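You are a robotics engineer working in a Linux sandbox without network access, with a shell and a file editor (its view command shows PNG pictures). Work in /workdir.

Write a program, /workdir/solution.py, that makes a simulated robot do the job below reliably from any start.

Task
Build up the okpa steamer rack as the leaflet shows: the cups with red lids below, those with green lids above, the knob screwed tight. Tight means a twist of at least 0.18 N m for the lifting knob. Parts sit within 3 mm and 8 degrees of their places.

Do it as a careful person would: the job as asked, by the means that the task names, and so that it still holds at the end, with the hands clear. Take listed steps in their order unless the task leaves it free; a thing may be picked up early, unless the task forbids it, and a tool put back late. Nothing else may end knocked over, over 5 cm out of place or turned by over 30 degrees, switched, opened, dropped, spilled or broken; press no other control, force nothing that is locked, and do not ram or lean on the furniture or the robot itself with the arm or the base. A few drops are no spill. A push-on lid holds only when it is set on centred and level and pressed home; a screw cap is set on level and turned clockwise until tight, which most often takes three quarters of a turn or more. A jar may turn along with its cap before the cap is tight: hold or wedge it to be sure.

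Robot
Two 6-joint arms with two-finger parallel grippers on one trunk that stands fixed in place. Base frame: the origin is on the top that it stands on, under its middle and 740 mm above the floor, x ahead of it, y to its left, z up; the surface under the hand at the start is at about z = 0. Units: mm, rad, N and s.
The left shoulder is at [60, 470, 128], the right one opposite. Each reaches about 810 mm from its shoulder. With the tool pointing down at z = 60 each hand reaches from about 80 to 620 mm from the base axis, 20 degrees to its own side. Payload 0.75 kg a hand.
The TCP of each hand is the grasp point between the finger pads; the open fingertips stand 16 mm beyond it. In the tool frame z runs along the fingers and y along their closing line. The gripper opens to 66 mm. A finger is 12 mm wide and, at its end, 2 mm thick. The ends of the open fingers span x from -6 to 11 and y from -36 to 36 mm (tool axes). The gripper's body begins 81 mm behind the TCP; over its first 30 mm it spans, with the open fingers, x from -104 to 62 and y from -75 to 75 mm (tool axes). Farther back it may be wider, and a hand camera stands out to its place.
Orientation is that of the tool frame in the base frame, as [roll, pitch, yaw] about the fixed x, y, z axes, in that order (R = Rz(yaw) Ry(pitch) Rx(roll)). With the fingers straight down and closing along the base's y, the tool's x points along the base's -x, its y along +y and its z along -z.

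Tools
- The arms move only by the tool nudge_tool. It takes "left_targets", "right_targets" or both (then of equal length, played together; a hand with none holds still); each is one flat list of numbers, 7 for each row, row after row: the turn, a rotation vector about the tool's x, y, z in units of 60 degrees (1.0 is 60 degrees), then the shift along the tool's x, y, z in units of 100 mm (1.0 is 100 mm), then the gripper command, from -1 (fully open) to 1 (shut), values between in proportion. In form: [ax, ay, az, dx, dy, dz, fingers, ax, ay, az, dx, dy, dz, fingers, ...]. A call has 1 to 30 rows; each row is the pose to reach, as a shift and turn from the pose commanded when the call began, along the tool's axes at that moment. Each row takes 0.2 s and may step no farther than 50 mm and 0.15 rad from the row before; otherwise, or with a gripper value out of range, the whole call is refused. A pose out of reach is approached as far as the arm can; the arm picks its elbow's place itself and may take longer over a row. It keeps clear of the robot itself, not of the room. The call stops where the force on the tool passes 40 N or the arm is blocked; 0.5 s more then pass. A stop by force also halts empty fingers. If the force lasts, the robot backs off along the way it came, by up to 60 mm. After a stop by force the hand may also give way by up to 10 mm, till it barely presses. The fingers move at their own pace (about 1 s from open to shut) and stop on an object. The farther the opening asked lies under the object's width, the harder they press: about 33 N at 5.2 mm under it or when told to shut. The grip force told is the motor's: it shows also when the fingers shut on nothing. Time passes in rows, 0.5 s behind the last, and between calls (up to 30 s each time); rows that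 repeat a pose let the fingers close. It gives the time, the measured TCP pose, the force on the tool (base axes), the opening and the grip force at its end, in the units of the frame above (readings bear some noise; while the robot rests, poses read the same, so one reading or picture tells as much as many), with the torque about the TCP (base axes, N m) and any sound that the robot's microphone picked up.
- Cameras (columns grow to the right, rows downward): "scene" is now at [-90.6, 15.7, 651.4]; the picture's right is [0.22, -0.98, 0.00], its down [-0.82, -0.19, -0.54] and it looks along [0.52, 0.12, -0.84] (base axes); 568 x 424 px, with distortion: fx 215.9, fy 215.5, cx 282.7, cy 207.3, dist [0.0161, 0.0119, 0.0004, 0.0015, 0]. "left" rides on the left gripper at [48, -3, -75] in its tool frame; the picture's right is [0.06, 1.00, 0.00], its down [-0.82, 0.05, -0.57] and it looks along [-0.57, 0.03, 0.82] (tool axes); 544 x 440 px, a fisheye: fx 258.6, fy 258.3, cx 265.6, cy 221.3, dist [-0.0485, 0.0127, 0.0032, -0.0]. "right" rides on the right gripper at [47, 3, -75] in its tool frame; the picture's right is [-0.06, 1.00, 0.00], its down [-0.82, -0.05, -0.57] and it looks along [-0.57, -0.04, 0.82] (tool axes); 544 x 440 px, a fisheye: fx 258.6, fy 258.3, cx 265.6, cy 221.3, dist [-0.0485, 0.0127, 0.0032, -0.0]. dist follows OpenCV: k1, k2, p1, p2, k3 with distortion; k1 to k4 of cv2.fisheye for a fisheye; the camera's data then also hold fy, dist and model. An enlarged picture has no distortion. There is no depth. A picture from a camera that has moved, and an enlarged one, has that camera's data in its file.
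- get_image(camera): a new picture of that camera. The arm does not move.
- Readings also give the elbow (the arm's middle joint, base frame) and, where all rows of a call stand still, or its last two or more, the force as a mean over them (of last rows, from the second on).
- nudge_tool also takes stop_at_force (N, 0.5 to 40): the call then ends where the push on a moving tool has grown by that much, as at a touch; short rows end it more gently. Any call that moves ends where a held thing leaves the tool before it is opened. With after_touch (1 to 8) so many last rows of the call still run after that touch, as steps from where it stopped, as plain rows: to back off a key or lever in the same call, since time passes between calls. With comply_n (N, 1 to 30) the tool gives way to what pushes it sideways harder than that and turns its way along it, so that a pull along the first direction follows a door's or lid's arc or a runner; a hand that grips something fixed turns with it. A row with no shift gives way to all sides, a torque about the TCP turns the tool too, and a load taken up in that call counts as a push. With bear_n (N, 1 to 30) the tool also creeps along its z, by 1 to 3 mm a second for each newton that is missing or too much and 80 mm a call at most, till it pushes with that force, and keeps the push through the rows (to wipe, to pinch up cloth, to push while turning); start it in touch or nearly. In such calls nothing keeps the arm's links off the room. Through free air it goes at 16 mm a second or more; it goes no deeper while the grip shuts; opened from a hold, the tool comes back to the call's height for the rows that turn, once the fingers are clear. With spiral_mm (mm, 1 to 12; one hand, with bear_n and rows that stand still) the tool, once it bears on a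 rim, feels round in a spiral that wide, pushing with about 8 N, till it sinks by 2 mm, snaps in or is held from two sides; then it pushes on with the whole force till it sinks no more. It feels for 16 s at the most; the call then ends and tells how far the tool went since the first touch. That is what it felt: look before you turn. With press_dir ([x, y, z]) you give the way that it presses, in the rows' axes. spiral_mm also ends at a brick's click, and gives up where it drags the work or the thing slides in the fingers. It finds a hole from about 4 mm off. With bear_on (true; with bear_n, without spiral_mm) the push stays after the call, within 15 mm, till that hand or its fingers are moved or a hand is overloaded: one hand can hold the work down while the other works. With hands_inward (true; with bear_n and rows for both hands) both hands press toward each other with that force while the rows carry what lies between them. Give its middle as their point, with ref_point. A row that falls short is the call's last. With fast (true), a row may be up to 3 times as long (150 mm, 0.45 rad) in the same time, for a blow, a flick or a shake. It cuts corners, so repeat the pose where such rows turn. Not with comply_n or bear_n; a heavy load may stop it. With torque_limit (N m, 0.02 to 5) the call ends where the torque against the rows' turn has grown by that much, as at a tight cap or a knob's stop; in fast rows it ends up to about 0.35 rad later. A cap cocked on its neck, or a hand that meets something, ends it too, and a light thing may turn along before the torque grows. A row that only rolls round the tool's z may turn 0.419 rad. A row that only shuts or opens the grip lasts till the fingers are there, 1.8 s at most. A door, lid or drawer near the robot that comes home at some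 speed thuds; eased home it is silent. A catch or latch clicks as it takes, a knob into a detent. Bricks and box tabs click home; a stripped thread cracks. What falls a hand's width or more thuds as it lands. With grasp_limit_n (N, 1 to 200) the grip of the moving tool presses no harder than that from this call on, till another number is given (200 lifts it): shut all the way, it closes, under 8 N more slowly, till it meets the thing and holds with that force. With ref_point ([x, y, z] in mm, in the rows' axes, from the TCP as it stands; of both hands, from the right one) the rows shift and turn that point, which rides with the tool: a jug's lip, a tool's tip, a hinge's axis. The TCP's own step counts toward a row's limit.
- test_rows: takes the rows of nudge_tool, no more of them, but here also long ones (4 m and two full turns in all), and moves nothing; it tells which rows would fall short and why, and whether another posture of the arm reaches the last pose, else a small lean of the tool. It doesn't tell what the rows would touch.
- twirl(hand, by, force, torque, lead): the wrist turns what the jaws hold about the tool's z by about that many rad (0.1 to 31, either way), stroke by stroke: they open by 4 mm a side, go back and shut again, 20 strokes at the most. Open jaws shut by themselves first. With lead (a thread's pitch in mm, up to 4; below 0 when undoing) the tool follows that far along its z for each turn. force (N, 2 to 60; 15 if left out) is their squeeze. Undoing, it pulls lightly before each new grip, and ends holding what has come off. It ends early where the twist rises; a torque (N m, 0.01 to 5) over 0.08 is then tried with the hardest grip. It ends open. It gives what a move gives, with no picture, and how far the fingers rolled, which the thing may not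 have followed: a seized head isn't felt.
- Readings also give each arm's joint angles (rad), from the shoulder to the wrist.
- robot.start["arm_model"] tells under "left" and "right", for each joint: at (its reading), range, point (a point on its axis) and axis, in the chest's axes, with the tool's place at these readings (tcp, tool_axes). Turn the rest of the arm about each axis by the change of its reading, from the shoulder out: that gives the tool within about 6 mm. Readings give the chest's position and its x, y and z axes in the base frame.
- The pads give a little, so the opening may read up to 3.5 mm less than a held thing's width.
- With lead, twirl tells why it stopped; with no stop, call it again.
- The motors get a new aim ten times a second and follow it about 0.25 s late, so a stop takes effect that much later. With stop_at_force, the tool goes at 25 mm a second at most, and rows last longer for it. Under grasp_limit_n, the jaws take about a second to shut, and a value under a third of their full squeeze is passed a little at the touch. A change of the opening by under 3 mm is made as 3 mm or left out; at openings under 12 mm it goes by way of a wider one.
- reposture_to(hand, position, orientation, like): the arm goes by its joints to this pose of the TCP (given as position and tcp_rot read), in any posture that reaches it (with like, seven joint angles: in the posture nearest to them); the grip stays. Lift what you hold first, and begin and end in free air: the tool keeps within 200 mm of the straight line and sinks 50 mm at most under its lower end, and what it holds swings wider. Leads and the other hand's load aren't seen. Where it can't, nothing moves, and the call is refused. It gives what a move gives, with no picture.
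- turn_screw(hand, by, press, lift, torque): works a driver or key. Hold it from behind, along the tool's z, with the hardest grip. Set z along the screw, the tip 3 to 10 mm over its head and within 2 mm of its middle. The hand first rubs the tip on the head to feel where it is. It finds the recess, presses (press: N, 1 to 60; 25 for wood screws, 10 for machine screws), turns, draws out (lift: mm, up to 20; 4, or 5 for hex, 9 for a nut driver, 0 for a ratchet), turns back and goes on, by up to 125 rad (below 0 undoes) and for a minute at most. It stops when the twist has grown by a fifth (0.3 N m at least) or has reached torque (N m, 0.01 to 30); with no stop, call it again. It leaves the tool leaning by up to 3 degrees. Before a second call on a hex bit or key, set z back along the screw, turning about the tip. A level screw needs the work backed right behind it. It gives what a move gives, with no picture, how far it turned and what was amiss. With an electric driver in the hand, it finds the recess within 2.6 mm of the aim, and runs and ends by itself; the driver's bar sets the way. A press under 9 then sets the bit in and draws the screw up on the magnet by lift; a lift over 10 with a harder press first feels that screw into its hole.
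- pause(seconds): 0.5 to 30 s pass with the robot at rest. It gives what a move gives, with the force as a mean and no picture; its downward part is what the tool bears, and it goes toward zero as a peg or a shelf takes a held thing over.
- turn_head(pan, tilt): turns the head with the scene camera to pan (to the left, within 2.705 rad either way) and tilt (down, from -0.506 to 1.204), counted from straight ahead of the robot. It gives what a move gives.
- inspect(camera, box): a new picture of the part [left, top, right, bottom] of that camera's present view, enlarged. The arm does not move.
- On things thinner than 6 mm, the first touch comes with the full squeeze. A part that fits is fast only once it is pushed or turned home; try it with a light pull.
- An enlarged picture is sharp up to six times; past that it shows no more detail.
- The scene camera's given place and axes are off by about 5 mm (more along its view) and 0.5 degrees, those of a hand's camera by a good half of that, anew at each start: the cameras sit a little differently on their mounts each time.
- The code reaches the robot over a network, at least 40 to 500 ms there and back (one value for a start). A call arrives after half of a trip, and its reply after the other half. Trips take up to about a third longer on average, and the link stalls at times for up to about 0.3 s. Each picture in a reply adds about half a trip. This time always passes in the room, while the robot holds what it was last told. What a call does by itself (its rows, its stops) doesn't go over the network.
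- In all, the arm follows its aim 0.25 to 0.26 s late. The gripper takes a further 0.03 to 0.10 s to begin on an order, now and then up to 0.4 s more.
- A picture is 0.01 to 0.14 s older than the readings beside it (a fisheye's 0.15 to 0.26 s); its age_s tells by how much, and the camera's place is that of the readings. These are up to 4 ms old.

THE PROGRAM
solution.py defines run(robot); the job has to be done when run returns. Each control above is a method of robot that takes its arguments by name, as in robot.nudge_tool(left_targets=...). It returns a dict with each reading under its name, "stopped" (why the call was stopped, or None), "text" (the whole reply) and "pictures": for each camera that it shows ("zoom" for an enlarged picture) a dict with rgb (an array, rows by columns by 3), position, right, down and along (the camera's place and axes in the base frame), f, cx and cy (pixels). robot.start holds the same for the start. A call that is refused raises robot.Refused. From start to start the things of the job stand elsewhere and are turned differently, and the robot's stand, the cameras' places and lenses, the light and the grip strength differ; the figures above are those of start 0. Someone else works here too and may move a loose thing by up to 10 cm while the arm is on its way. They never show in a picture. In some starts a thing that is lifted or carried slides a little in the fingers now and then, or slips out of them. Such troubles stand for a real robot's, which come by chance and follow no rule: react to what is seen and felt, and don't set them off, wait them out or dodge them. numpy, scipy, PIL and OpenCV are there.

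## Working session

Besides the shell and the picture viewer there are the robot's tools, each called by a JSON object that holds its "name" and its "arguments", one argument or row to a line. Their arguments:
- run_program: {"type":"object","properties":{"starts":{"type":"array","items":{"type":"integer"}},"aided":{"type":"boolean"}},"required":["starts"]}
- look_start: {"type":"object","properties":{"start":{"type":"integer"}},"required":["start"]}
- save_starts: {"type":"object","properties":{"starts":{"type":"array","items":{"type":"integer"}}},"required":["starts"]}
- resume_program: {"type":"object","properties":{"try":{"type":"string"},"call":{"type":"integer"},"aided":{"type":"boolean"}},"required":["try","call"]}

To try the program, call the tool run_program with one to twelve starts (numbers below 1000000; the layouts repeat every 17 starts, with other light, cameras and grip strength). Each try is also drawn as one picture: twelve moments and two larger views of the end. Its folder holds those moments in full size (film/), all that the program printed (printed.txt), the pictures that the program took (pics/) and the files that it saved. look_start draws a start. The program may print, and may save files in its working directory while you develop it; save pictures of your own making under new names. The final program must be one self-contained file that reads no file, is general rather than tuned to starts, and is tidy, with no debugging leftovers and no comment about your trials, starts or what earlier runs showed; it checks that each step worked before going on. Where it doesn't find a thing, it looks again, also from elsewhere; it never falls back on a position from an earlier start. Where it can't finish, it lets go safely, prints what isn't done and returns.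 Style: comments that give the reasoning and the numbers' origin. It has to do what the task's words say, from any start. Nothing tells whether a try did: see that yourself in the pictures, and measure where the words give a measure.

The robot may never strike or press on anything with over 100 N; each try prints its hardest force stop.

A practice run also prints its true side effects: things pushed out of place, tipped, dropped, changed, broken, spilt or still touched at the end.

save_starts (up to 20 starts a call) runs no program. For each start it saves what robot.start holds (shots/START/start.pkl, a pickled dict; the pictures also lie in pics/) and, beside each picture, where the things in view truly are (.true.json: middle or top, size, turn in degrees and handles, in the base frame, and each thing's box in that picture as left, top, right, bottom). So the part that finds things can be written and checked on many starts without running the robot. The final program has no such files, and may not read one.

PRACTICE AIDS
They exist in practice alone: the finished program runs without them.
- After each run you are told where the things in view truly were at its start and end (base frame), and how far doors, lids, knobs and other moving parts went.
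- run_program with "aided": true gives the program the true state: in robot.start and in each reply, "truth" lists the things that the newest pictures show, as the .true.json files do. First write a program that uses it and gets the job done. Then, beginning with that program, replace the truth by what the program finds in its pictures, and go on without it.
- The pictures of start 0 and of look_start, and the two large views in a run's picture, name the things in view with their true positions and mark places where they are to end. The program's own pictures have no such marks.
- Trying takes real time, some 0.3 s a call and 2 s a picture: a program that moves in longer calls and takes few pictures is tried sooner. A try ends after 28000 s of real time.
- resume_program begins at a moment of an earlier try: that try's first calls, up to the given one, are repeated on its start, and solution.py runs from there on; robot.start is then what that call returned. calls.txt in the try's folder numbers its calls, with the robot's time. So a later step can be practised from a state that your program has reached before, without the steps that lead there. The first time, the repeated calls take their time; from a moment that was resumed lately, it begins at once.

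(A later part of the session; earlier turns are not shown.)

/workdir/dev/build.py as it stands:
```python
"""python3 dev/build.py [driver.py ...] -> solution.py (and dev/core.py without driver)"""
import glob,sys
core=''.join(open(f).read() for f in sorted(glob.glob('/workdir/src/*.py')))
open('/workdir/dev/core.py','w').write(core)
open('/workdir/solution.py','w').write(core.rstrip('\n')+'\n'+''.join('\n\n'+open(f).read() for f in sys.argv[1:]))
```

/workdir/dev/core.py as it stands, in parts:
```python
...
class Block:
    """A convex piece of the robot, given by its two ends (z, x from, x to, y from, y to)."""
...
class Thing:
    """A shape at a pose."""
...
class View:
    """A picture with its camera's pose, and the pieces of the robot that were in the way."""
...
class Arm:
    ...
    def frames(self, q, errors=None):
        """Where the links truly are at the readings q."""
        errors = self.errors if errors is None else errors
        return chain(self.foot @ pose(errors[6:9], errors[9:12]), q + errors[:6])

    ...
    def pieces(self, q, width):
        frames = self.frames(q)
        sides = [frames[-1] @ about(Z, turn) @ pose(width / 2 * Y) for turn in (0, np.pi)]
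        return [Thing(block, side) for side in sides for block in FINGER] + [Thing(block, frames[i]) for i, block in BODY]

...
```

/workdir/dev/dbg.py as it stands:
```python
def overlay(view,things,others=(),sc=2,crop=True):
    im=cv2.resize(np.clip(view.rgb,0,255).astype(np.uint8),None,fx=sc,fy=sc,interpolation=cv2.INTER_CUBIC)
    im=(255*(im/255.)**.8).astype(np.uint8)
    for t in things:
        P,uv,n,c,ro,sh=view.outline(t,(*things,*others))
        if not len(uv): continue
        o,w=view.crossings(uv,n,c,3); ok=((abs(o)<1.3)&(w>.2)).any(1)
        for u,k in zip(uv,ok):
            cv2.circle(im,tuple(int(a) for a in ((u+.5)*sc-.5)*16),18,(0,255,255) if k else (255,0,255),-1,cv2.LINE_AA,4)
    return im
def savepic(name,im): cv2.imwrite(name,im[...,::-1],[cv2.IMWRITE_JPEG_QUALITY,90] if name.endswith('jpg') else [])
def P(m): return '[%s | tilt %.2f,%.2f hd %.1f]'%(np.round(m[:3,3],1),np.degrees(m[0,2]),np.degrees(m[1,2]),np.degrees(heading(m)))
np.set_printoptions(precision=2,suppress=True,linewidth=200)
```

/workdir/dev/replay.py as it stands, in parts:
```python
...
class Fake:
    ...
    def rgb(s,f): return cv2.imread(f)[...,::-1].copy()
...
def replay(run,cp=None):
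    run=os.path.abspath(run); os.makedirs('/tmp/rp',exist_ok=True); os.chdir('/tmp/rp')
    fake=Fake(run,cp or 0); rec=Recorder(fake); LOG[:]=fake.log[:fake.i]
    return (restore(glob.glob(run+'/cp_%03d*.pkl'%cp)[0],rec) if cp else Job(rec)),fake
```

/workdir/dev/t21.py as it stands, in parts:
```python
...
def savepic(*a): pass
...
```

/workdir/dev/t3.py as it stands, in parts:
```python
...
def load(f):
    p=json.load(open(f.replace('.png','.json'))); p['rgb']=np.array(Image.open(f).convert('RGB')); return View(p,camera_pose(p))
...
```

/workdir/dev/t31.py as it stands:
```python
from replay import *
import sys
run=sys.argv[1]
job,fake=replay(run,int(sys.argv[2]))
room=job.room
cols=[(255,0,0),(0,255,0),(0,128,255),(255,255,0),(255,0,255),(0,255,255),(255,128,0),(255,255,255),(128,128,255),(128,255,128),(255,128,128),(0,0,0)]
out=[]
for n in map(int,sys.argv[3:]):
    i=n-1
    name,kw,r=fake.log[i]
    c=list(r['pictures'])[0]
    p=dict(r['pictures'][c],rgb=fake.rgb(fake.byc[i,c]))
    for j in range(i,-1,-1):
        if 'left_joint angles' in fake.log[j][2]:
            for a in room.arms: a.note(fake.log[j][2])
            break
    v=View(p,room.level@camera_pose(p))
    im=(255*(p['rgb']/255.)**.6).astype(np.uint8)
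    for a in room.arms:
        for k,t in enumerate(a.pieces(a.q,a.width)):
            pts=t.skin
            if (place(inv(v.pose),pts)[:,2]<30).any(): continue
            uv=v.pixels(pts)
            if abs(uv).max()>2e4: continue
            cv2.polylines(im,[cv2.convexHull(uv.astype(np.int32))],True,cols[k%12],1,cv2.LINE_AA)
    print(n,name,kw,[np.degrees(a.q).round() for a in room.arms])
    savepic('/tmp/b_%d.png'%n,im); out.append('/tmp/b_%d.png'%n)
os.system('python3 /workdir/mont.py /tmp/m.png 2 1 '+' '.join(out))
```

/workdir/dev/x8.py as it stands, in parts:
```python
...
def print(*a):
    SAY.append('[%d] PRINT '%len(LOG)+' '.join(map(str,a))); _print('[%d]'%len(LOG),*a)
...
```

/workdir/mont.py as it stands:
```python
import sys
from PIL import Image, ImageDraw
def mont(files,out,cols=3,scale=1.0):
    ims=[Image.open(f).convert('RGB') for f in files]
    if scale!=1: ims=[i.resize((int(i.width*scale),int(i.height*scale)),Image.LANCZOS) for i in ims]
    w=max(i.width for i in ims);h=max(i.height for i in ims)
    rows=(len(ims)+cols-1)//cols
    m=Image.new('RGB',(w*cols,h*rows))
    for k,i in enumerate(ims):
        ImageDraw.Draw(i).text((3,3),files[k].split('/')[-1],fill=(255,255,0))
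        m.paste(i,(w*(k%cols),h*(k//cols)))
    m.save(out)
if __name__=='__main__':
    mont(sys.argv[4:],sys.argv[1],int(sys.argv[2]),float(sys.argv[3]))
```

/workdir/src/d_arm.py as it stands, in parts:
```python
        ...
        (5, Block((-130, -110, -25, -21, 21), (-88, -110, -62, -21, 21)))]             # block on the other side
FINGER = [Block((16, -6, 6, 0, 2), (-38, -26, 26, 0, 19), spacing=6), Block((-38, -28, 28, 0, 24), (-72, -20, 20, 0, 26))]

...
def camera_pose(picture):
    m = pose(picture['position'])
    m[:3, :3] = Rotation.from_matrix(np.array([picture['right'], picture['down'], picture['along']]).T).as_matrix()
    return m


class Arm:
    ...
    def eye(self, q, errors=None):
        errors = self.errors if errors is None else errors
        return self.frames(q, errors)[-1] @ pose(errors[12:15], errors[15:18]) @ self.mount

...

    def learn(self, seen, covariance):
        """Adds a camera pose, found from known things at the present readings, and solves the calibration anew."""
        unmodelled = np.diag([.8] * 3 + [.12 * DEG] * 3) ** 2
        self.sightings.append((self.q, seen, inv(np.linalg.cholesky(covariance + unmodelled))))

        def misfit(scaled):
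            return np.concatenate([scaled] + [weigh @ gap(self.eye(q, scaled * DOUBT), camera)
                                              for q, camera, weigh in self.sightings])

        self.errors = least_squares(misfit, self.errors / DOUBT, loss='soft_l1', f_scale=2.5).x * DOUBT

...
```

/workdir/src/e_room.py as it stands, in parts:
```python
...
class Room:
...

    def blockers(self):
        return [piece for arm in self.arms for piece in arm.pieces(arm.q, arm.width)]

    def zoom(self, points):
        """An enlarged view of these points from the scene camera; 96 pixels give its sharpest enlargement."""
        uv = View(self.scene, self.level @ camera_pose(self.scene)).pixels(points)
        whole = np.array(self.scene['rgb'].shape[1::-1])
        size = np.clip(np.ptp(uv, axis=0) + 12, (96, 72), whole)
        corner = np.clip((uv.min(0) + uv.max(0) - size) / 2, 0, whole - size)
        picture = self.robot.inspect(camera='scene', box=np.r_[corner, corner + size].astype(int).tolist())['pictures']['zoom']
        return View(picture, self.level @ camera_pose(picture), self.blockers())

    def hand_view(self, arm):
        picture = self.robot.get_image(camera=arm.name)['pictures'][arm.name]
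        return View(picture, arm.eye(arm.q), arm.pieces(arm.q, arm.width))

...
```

View /tmp/m.png

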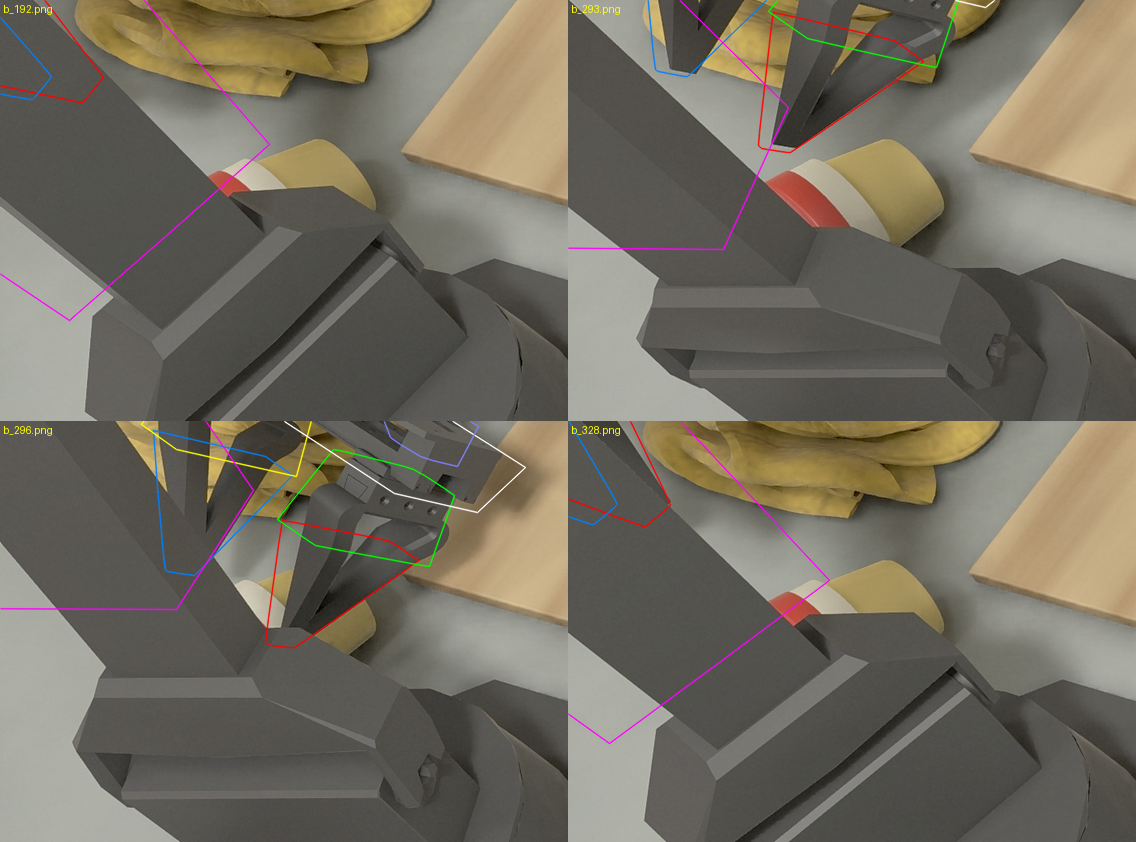

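```bash
cd /workdir && python3 - <<'EOF'
import re
s=open('dev/t31.py').read()
s=s.replace("for k,t in enumerate(a.pieces(a.q,a.width)):","for k,t in enumerate(a.pieces(a.q,a.width)+[Thing(b,a.frames(a.q)[i]) for i,b in EXTRA]):")
s=s.replace("out=[]","out=[]\nEXTRA=[(1,Block((-25,-25,25,-55,55),(75,-22,22,-55,55),spacing=50)),(1,Block((75,-22,22,-22,22),(110,-22,22,-22,22),spacing=50)),(0,Block((-50,-50,50,-50,50),(20,-25,25,-50,50),spacing=50))]")
s=s.replace("cols[k%12]","cols[k%10]")
open('dev/t31.py','w').write(s)
import pickle
log=pickle.load(open('runs/021_start64/log.pkl','rb'))
print([(i+1,k['box']) for i,(n,k,r) in enumerate(log) if n=='inspect' and 195<i<225])
EOF
PYTHONPATH=$PYTHONPATH:dev python3 dev/t31.py runs/021_start64 180 192 293 296 201 202 199
```

```text
[(200, [226, 73, 568, 424]), (201, [263, 184, 470, 424]), (202, [109, 188, 319, 382]), (203, [0, 160, 220, 325]), (204, [365, 155, 568, 324]), (205, [307, 132, 463, 272]), (206, [187, 110, 346, 233]), (207, [82, 91, 246, 200]), (208, [229, 158, 325, 238]), (209, [49, 176, 145, 248]), (210, [229, 158, 325, 238]), (213, [229, 158, 325, 238]), (217, [226, 73, 568, 424]), (218, [263, 184, 470, 424]), (219, [109, 188, 319, 382]), (220, [0, 160, 220, 325]), (221, [365, 155, 568, 324]), (222, [307, 132, 463, 272]), (223, [187, 110, 346, 233]), (224, [82, 91, 246, 200]), (225, [229, 158, 325, 238])]
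192 inspect {'camera': 'scene', 'box': [49, 176, 145, 248]} [array([ 76.,  -7., 124.,  -6.,  91., -90.]), array([ -1., -19., 103.,   0.,  94.,   2.])]
293 inspect {'camera': 'scene', 'box': [49, 176, 145, 248]} [array([  15.,   -1.,  135.,   34.,  100., -153.]), array([ -1., -20., 103.,   0.,  95.,   3.])]
296 inspect {'camera': 'scene', 'box': [49, 176, 145, 248]} [array([  16.,    9.,  137.,   33.,   89., -160.]), array([ -1., -20., 103.,   0.,  95.,   3.])]
201 inspect {'camera': 'scene', 'box': [263, 184, 470, 424]} [array([ -3., -17., 101.,   6.,  96.,   2.]), array([ -1., -19., 103.,   0.,  94.,   2.])]
202 inspect {'camera': 'scene', 'box': [109, 188, 319, 382]} [array([ -3., -17., 101.,   6.,  96.,   2.]), array([ -1., -19., 103.,   0.,  94.,   2.])]Traceback (most recent call last):
  File "/workdir/dev/t31.py", line 12, in <module>
    c=list(r['pictures'])[0]
      ~~~~~~~~~~~~~~~~~~~^^^
IndexError: list index out of range
```

```bash
cd /workdir && PYTHONPATH=$PYTHONPATH:dev python3 dev/t31.py runs/021_start64 180 192 293 203 201 202 209 >/dev/null
```

```text
(no output)
```

View /tmp/m.png

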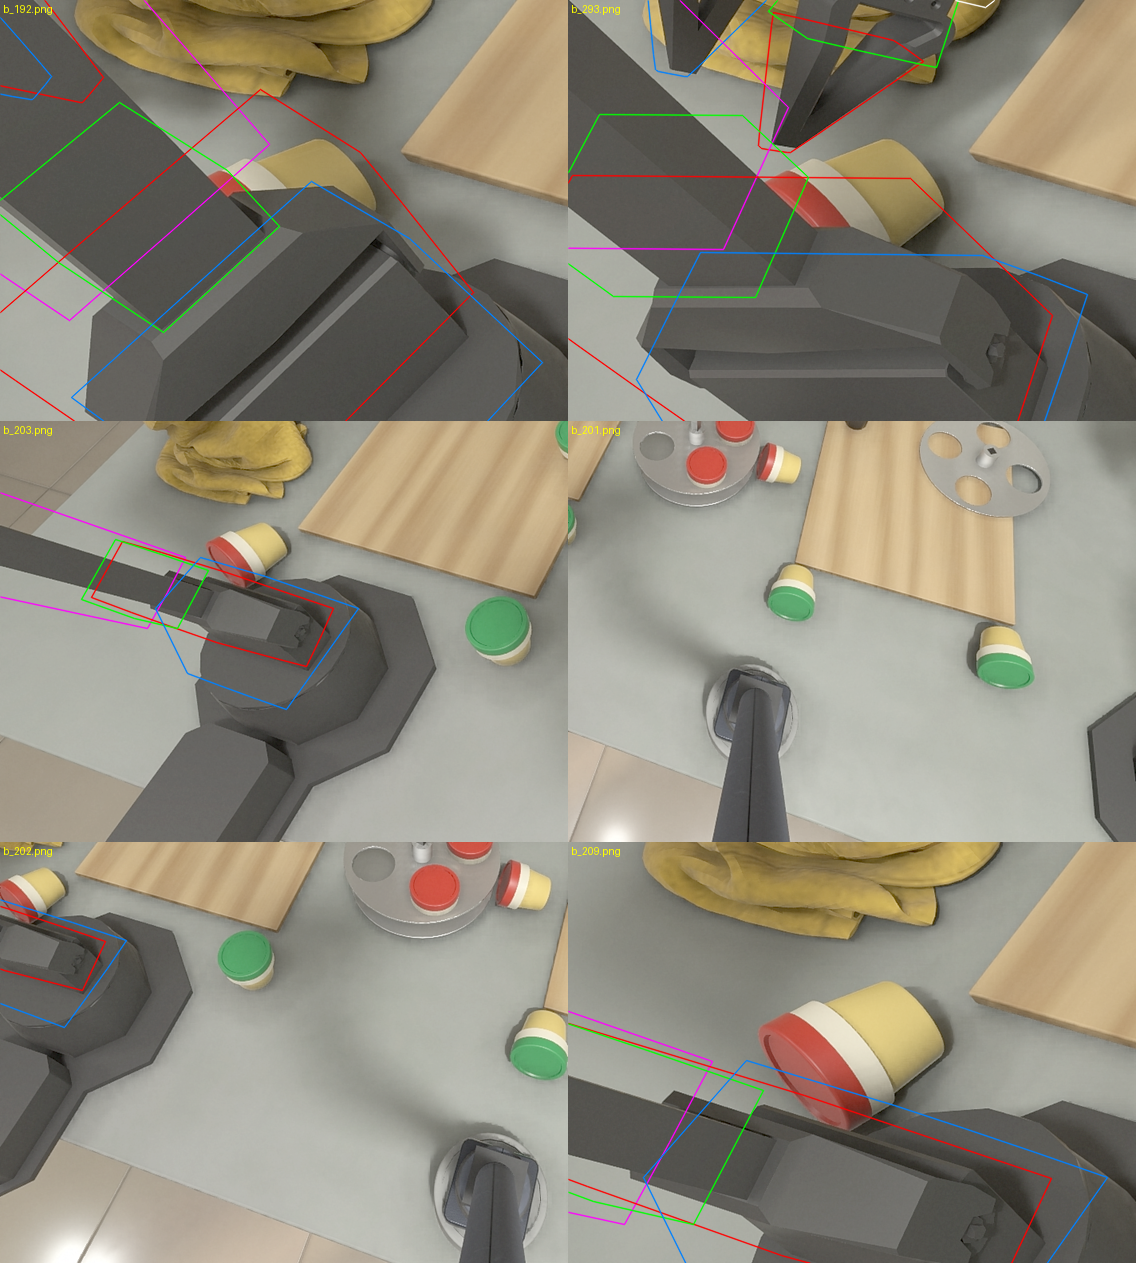

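```bash
cd /workdir && python3 - <<'EOF'
s=open('src/d_arm.py').read()
s=s.replace("""FINGER = [Block((16,""","""SHOULDER = [Block((-20, -18, 18, -52, 52), (50, -15, 15, -50, 50)),     # these two hit nothing, but hide what lies by the foot
            Block((50, -15, 15, -25, 25), (110, -15, 15, -25, 25))]
FINGER = [Block((16,""")
s=s.replace("""    def learn(self, seen, covariance):""","""    def blockers(self):
        return self.pieces(self.q, self.width) + [Thing(block, self.frames(self.q)[1]) for block in SHOULDER]

    def learn(self, seen, covariance):""")
open('src/d_arm.py','w').write(s)
s=open('src/e_room.py').read()
s=s.replace("""    def blockers(self):
        return [piece for arm in self.arms for piece in arm.pieces(arm.q, arm.width)]

""","")
s=s.replace("return View(picture, self.level @ camera_pose(picture), self.blockers())","return View(picture, self.level @ camera_pose(picture), [piece for arm in self.arms for piece in arm.blockers()])")
s=s.replace("return View(picture, arm.eye(arm.q), arm.pieces(arm.q, arm.width))","return View(picture, arm.eye(arm.q), arm.blockers())")
open('src/e_room.py','w').write(s)
EOF
grep -n "blockers()" dev/*.py | grep -v core | head; cut -c1-260 runs/021_start51/say.txt | grep -v "dip\|trim" | head -60; ls runs/021_start51 | tr '\n' ' ' | cut -c1-1500; python3 mont.py /tmp/m.png 1 1 runs/021_start51/look_1{19,22,39,89}.jpg
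```

```text
[92] SEEN missing [] sightings [7, 7] t(429,-276,23) t(409,473,23) s(342,150,78) r(117,291,22) r(331,-66,34) r(265,-222,34) r(236,518,34) g(116,-65,24) g(475,312,34) g(242,-301,34) g(207,430,33) k(484,76,17) s(472,153,24)
[92] TAKE knob left cost 10.8 at [[484.1  76.    3.3] | tilt -0.26,-0.00 hd -179.2] lean 50 t 105 real 270 cpu 67
[96] look l drift [-1.7 -0.1  0.8] [0.  0.1 0. ] | knob 1.00 by [ 2.8  0.2 -2.9] [-0. -0. -0.]
[99] look l drift [-1.2  0.   0.4] [ 0.1 -0.   0. ] | knob 0.98 by [ 0.1 -0.  -0.1] [-0.1  0.1 -0. ]
[104] look l drift [0. 0. 0.] [-0. -0.  0.] | load 0.95 by [-0.2 -0.1  0.1] [ 0.1 -0.  -0.2]
[104] width 34.3
[109] look l drift [ 0.3 -0.8  0.1] [-0. -0. -0.] | load 0.86 by [0.3 0.8 0. ] [ 0.  -0.1 -0. ]
[114] look l drift [ 0.2 -1.9  2.3] [-0.1  0.1 -0.1] | knob 0.92 by [-0.2  2.2 -2.2] [ 0.  -0.2  1. ]
[114] NOW knob [[206.3  98.4  15.2] | tilt -57.29,-0.97 hd -178.4] 0.91869724
[114] TAKE knob left cost 13.6 at [[206.3  98.4  15.2] | tilt -57.29,-0.97 hd 1.0] lean -130 t 203 real 332 cpu 70
[119] look l drift [2.2 0.1 0.9] [ 0.  -0.2  0. ] | knob 0.91 by [ 0.4 -0.5 -1.5] [ 0.   0.1 -1.6]
[122] look l drift [ 3.  -0.5  0.7] [-0.  -0.2 -0.1] | knob 0.92 by [-0.   0.1 -0.1] [0.  0.1 0.2]
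[129] look l drift [ 1.7 -0.7 -0.3] [-0.  -0.1 -0. ] | load 0.90 by [-0.5 -0.6 -3.9] [ 0.  -0.3 -0. ]
[129] width 34.7
[134] look l drift [ 0. -0. -0.] [-0.  0. -0.] | load 0.94 by [1.5 0.3 0.6] [ 0.   0.2 -0. ]
[139] look l drift [ 0.2 -0.5  1.3] [-0. -0. -0.] | knob 0.90 by [-0.2  0.5 -1.3] [ 0.  0. -0.]
[139] NOW knob [[134.8 184.2  26.7] | tilt -0.00,0.02 hd 30.0] 0.8970883
[139] TAKE red cup right cost 2.3 at [[331.8 -66.8   8.6] | tilt 0.19,-0.11 hd -30.5] lean -30 t 156 real 399 cpu 77
[145] look r drift [-0.7 -0.7 -0.3] [-0.  0. -0.] | red cup 0.99 by [ 0.7 -0.1 -0.6] [ 0.4 -0.9 -0. ]
[148] look r drift [-0.2 -0.1 -0. ] [-0.  0.  0.] | red cup 1.00 by [0.1 0.1 0. ] [-0.1 -0.  -0. ]
[153] look r drift [ 0.1 -0.1  0.1] [ 0.  0. -0.] | load 1.00 by [ 0.2  0.2 -0.2] [ 0.1 -0.4  0.1]
[153] width 55.0
[157] look r drift [-1.  -0.7  2.4] [0.  0.1 0.1] | load 0.99 by [-1.9  1.  -1.3] [-0.3 -0.3 -0.2]
[162] look r drift [ 0.4 -0.3  1.9] [ 0.1  0.1 -0. ] | red cup 0.98 by [1.2 2.  0.4] [-0.1  0.2  0.7]
[162] NOW red cup [[134.8  87.1  19.7] | tilt 39.68,-38.59 hd -110.3] 0.9833954
[162] TAKE red cup left cost 16.6 at [[134.8  87.1  19.7] | tilt 39.68,-38.59 hd -44.2] lean -123 t 256 real 455 cpu 80
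[169] look l drift [ 1.  -1.7  0.1] [-0.2 -0.1  0.1] | red cup 0.98 by [ 0.8  0.3 -1.7] [ 0.4  0.4 -0. ]
[172] look l drift [ 0.9 -1.8 -0. ] [-0.1 -0.   0.2] | red cup 0.94 by [-0.  0. -0.] [ 0.  -0.  -0.1]
[177] look l drift [ 0.6 -2.   1.1] [-0.1 -0.   0.3] | load 0.89 by [1.6 0.9 1. ] [ 0.2 -0.  -0.3]
[177] width 55.4
[182] look l drift [ 1.  -1.7  0.2] [ 0.3  0.2 -0. ] | load 0.82 by [-3.8 -2.   0.7] [-0.3  2.8  0.6]
[189] look l drift [-1.5 -0.8 -1.9] [ 0.   0.2 -0. ] | red cup 0.87 by [-2.3  0.7  0.3] [-1.4 -3.1 -0. ]
[189] NOW red cup [[231.5 160.7  51.8] | tilt 3.07,-1.36 hd 0.0] 0.86997753
[290] SEEN missing ['red cup'] sightings [7, 7] t(429,-276,23) t(409,473,23) s(342,150,78) r(117,292,22) r(265,-222,33) r(236,519,33) g(116,-65,24) g(474,312,34) g(242,-301,34) g(207,430,33) s(472,153,24) k(132,182,16)
[290] TAKE tier left cost 3.7 at [[409.7 474.    8.6] | tilt -0.06,-0.07 hd 85.1] lean 45 t 450 real 844 cpu 153
[294] look l drift [-0.1 -1.2 -0.1] [-0.  -0.   0.2] | tier 0.96 by [-0.1 -0.2 -0. ] [-0.  0. -0.]
[297] look l drift [-0.6 -0.9 -0.5] [-0.   0.1  0.2] | tier 0.97 by [ 0. -0.  0.] [ 0.  -0.1 -0. ]
[303] look l drift [ 0.1 -1.1 -0. ] [-0.  -0.   0.4] | load 0.93 by [ 1.   0.1 -2.2] [-0.8  0.6 -0.6]
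[303] width 22.6
[307] look l drift [ 0.6 -0.6 -1.3] [0.3 0.2 0.2] | stand 0.83 by [0.1 0.  0.3] [-0.1  0.   0.9] | load 0.95 by [ 3.9 -0.7  5.7] [-1.7 -0.4 -1.1]
[311] look l drift [ 0.6 -0.6 -0.2] [-0.1 -0.   0.2] | stand 0.83 by [ 0.1  0.  -0.1] [-0.   0.  -0.6] | load 0.95 by [-0.8  0.1 -0.6] [ 0.4 -0.1 -0.4]
[322] look l drift [-0.4 -0.7 -0.3] [ 0.1 -0.1  0.1] | stand 0.90 by [-0.3 -0.2  0.4] [-0.   0.1 -0.1] | tier 0.88 by [-0.7 -0.1  0.2] [ 0.1 -0.1  0.1]
[322] ACCEPT? tier 0.88 [[-0.5  0.  -0.2] | tilt -0.14,-0.10 hd 0.2]
[330] TAKE red cup left cost 3.5 at [[117.6 292.2  -3.4] | tilt -0.33,-0.34 hd -134.1] lean -15 t 570 real 936 cpu 161
[334] look l drift [ 0.5 -1.1 -0.2] [-0.1 -0.   0. ] | red cup 1.00 by [-1.  -1.4  2.3] [-0.  0.  0.]
[337] look l drift [ 0.  -0.7 -0.1] [-0. -0. -0.] | red cup 0.01 by [-0.2  0.3  0.1] [-0.1 -0.  -0. ]
[340] PRINT Looking again: the red cup is no longer where it was.
[442] SEEN missing ['red cup'] sightings [7, 7] t(429,-276,23) s(342,150,79) r(265,-222,33) r(236,518,34) g(116,-65,24) g(474,312,34) g(242,-301,34) g(207,430,33) s(472,153,24) k(133,183,15) r(137,338,22)
[446] TAKE red cup left cost 3.9 at [[236.3 519.    8.4] | tilt -0.15,-0.02 hd -172.2] lean -15 t 668 real 1206 cpu 210
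[450] look l drift [ 0.6 -1.2 -0.1] [-0.1 -0.  -0. ] | red cup 1.00 by [-0.1 -0.3  0.5] [ 0.4 -0.4  0. ]
[453] look l drift [ 0.9 -1.1  0.4] [-0.  -0.1  0. ] | red cup 1.00 by [-0.  -0.  -0.1] [-0.1  0.1  0. ]
[458] look l drift [ 1.1 -0.8  0.4] [-0.  0. -0.] | load 0.99 by [-0.8  0.8 -0.3] [ 0.2 -0.3  0.1]
[458] width 55.4
[462] look l drift [ 0.2 -1.4  0.9] [ 0.1 -0.  -0.1] | stand 0.88 by [ 0.2  0.  -0.2] [-0.   0.  -0.1] | load 0.94 by [ 0.4  0.8 -1.6] [0.3 2.5 0.3]
[465] look l drift [ 0.  -1.3  0.3] [ 0.1  0.  -0. ] | stand 0.90 by [-0.2 -0.1  0.2] [-0.1 -0.   0. ] | load 0.95 by [-0.3  0.1  0.1] [0.4 0.8 0.2]
[470] look l drift [ 0.2 -1.9  0.7] [0.5 0.3 0.2] | stand 0.84 by [ 0.3 -0.3 -0.2] [-0.1  0.  -0.5] | red cup 0.92 by [ 1.7  0.9 -1.2] [-0.3 -0.9 -0.5]
[470] ACCEPT? red cup 0.92 [[ 1.   0.8 -0.9] | tilt -0.90,0.21 hd 75.0]
[472] TAKE red cup left cost 3.8 at [[138.  338.3  -3. ] | tilt -0.51,-0.56 hd -132.0] lean -15 t 780 real 1264 cpu 214
[476] look l drift [ 0.5 -1.4 -0.3] [-0.1 -0.   0. ] | red cup 1.00 by [-1.  -1.6  1.9] [-0.3  0.2 -0. ]
[479] look l drift [ 0.6 -1.5 -0.2] [-0. -0. -0.] | red cup 0.99 by [-0.1  0.  -0. ] [0.  0.2 0. ]
calls.txt cp_000o.pkl cp_1082.pkl cp_1082o.pkl cp_114s.pkl cp_1175.pkl cp_1175o.pkl cp_1266.pkl cp_139s.pkl cp_162s.pkl cp_189o.pkl cp_189s.pkl cp_290.pkl cp_322.pkl cp_340o.pkl cp_442.pkl cp_470.pkl cp_496.pkl cp_524.pkl cp_524o.pkl cp_616.pkl cp_616o.pkl cp_711.pkl cp_711o.pkl cp_803.pkl cp_803o.pkl cp_897.pkl cp_897o.pkl cp_988.pkl cp_988o.pkl film film.png log.pkl look_096.jpg look_099.jpg look_104.jpg look_109.jpg look_114.jpg look_119.jpg look_122.jpg look_129.jpg look_134.jpg look_139.jpg look_145.jpg look_148.jpg look_153.jpg look_157.jpg look_162.jpg look_169.jpg look_172.jpg look_177.jpg look_182.jpg look_189.jpg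 look_294.jpg look_297.jpg look_303.jpg look_307.jpg look_311.jpg look_322.jpg look_334.jpg look_337.jpg look_450.jpg look_453.jpg look_458.jpg look_462.jpg look_465.jpg look_470.jpg look_476.jpg look_479.jpg look_484.jpg look_488.jpg look_491.jpg look_496.jpg look_502.jpg look_505.jpg look_510.jpg look_514.jpg look_517.jpg look_524.jpg pics plan_092.jpg plan_1082.jpg plan_1175.jpg plan_1266.jpg plan_290.jpg plan_442.jpg plan_616.jpg plan_711.jpg plan_803.jpg plan_897.jpg plan_988.jpg printed.txt say.txt solution.py start.pkl 
```

View /tmp/m.png

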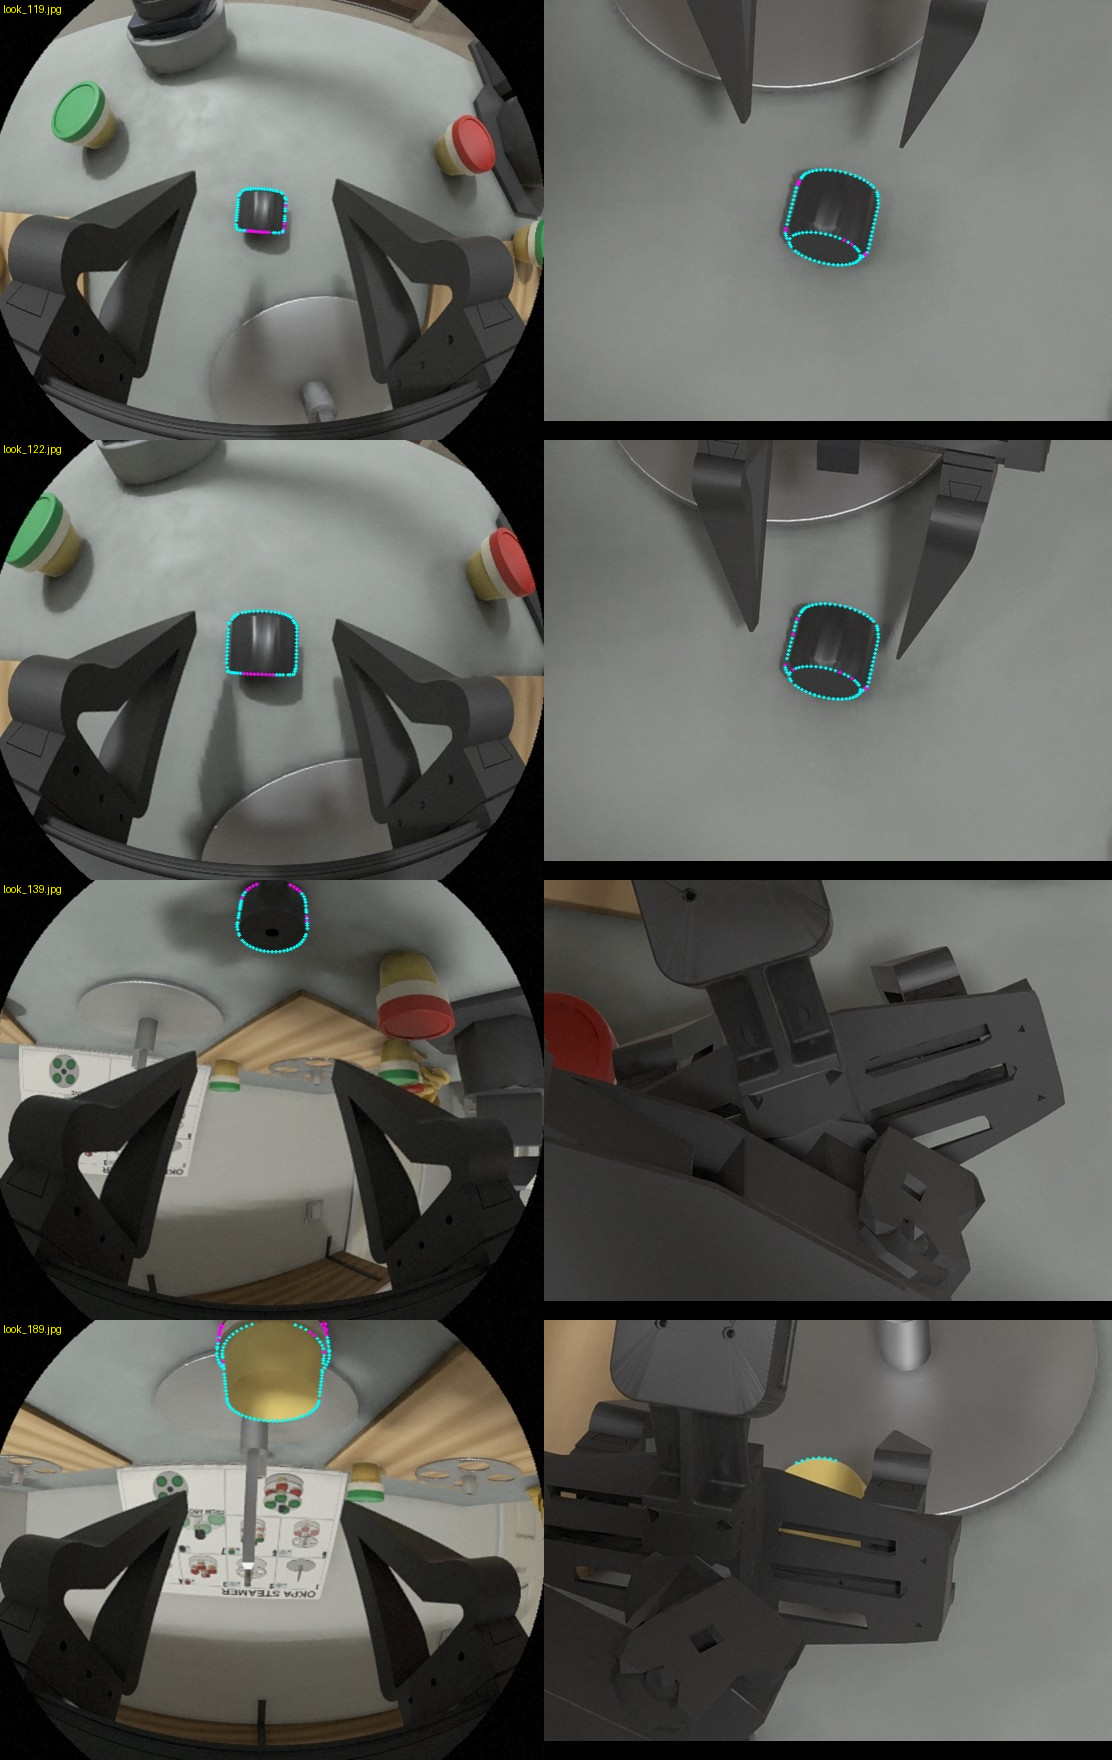

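```bash
cd /workdir && python3 dev/build.py && cat > dev/t32.py <<'EOF'
from replay import *
job,fake=replay('runs/021_start51',189)
room=job.room
out=[]
for i in range(189,296):
    n,kw,r=fake.log[i]
    if n=='inspect' and kw['box'][2]-kw['box'][0]<100:
        print(i+1,kw['box'],end='; ')
for i in map(int,sys.argv[1:]):
    c=list(fake.log[i-1][2]['pictures'])[0]
    im=fake.rgb(fake.byc[i-1,c]); im=(255*(im/255.)**.6).astype(np.uint8)
    savepic('/tmp/b_%d.png'%i,im); out.append('/tmp/b_%d.png'%i)
os.system('python3 /workdir/mont.py /tmp/m.png 2 1 '+' '.join(out))
EOF
PYTHONPATH=$PYTHONPATH:dev python3 dev/t32.py 195 198 202 203
```

```text
201 [214, 137, 310, 218]; 202 [180, 214, 276, 286]; 203 [384, 196, 480, 268]; 204 [247, 279, 343, 351]; 205 [0, 149, 96, 221]; 206 [231, 269, 327, 341]; 207 [214, 137, 310, 218]; 210 [190, 171, 286, 243]; 211 [43, 119, 139, 191]; 212 [194, 171, 290, 243]; 213 [214, 137, 310, 218]; 216 [94, 158, 190, 230]; 217 [94, 158, 190, 230]; 218 [214, 137, 310, 218]; 222 [45, 123, 141, 195]; 223 [0, 236, 96, 308]; 224 [214, 137, 310, 218]; 227 [181, 213, 277, 285]; 228 [214, 137, 310, 218]; 231 [214, 137, 310, 218]; 234 [214, 137, 310, 218]; 237 [214, 137, 310, 218]; 240 [214, 137, 310, 218]; 252 [214, 137, 310, 218]; 253 [214, 137, 310, 218]; 256 [214, 137, 310, 218]; 259 [214, 137, 310, 218]; 263 [214, 137, 310, 218]; 266 [214, 137, 310, 218]; 269 [203, 179, 299, 251]; 270 [214, 137, 310, 218]; 273 [201, 178, 297, 250]; 274 [214, 137, 310, 218]; 277 [214, 137, 310, 218]; 280 [208, 177, 304, 249]; 290 [214, 137, 310, 218]; 291 [214, 137, 310, 218]; 294 [111, 112, 207, 184]; 
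```

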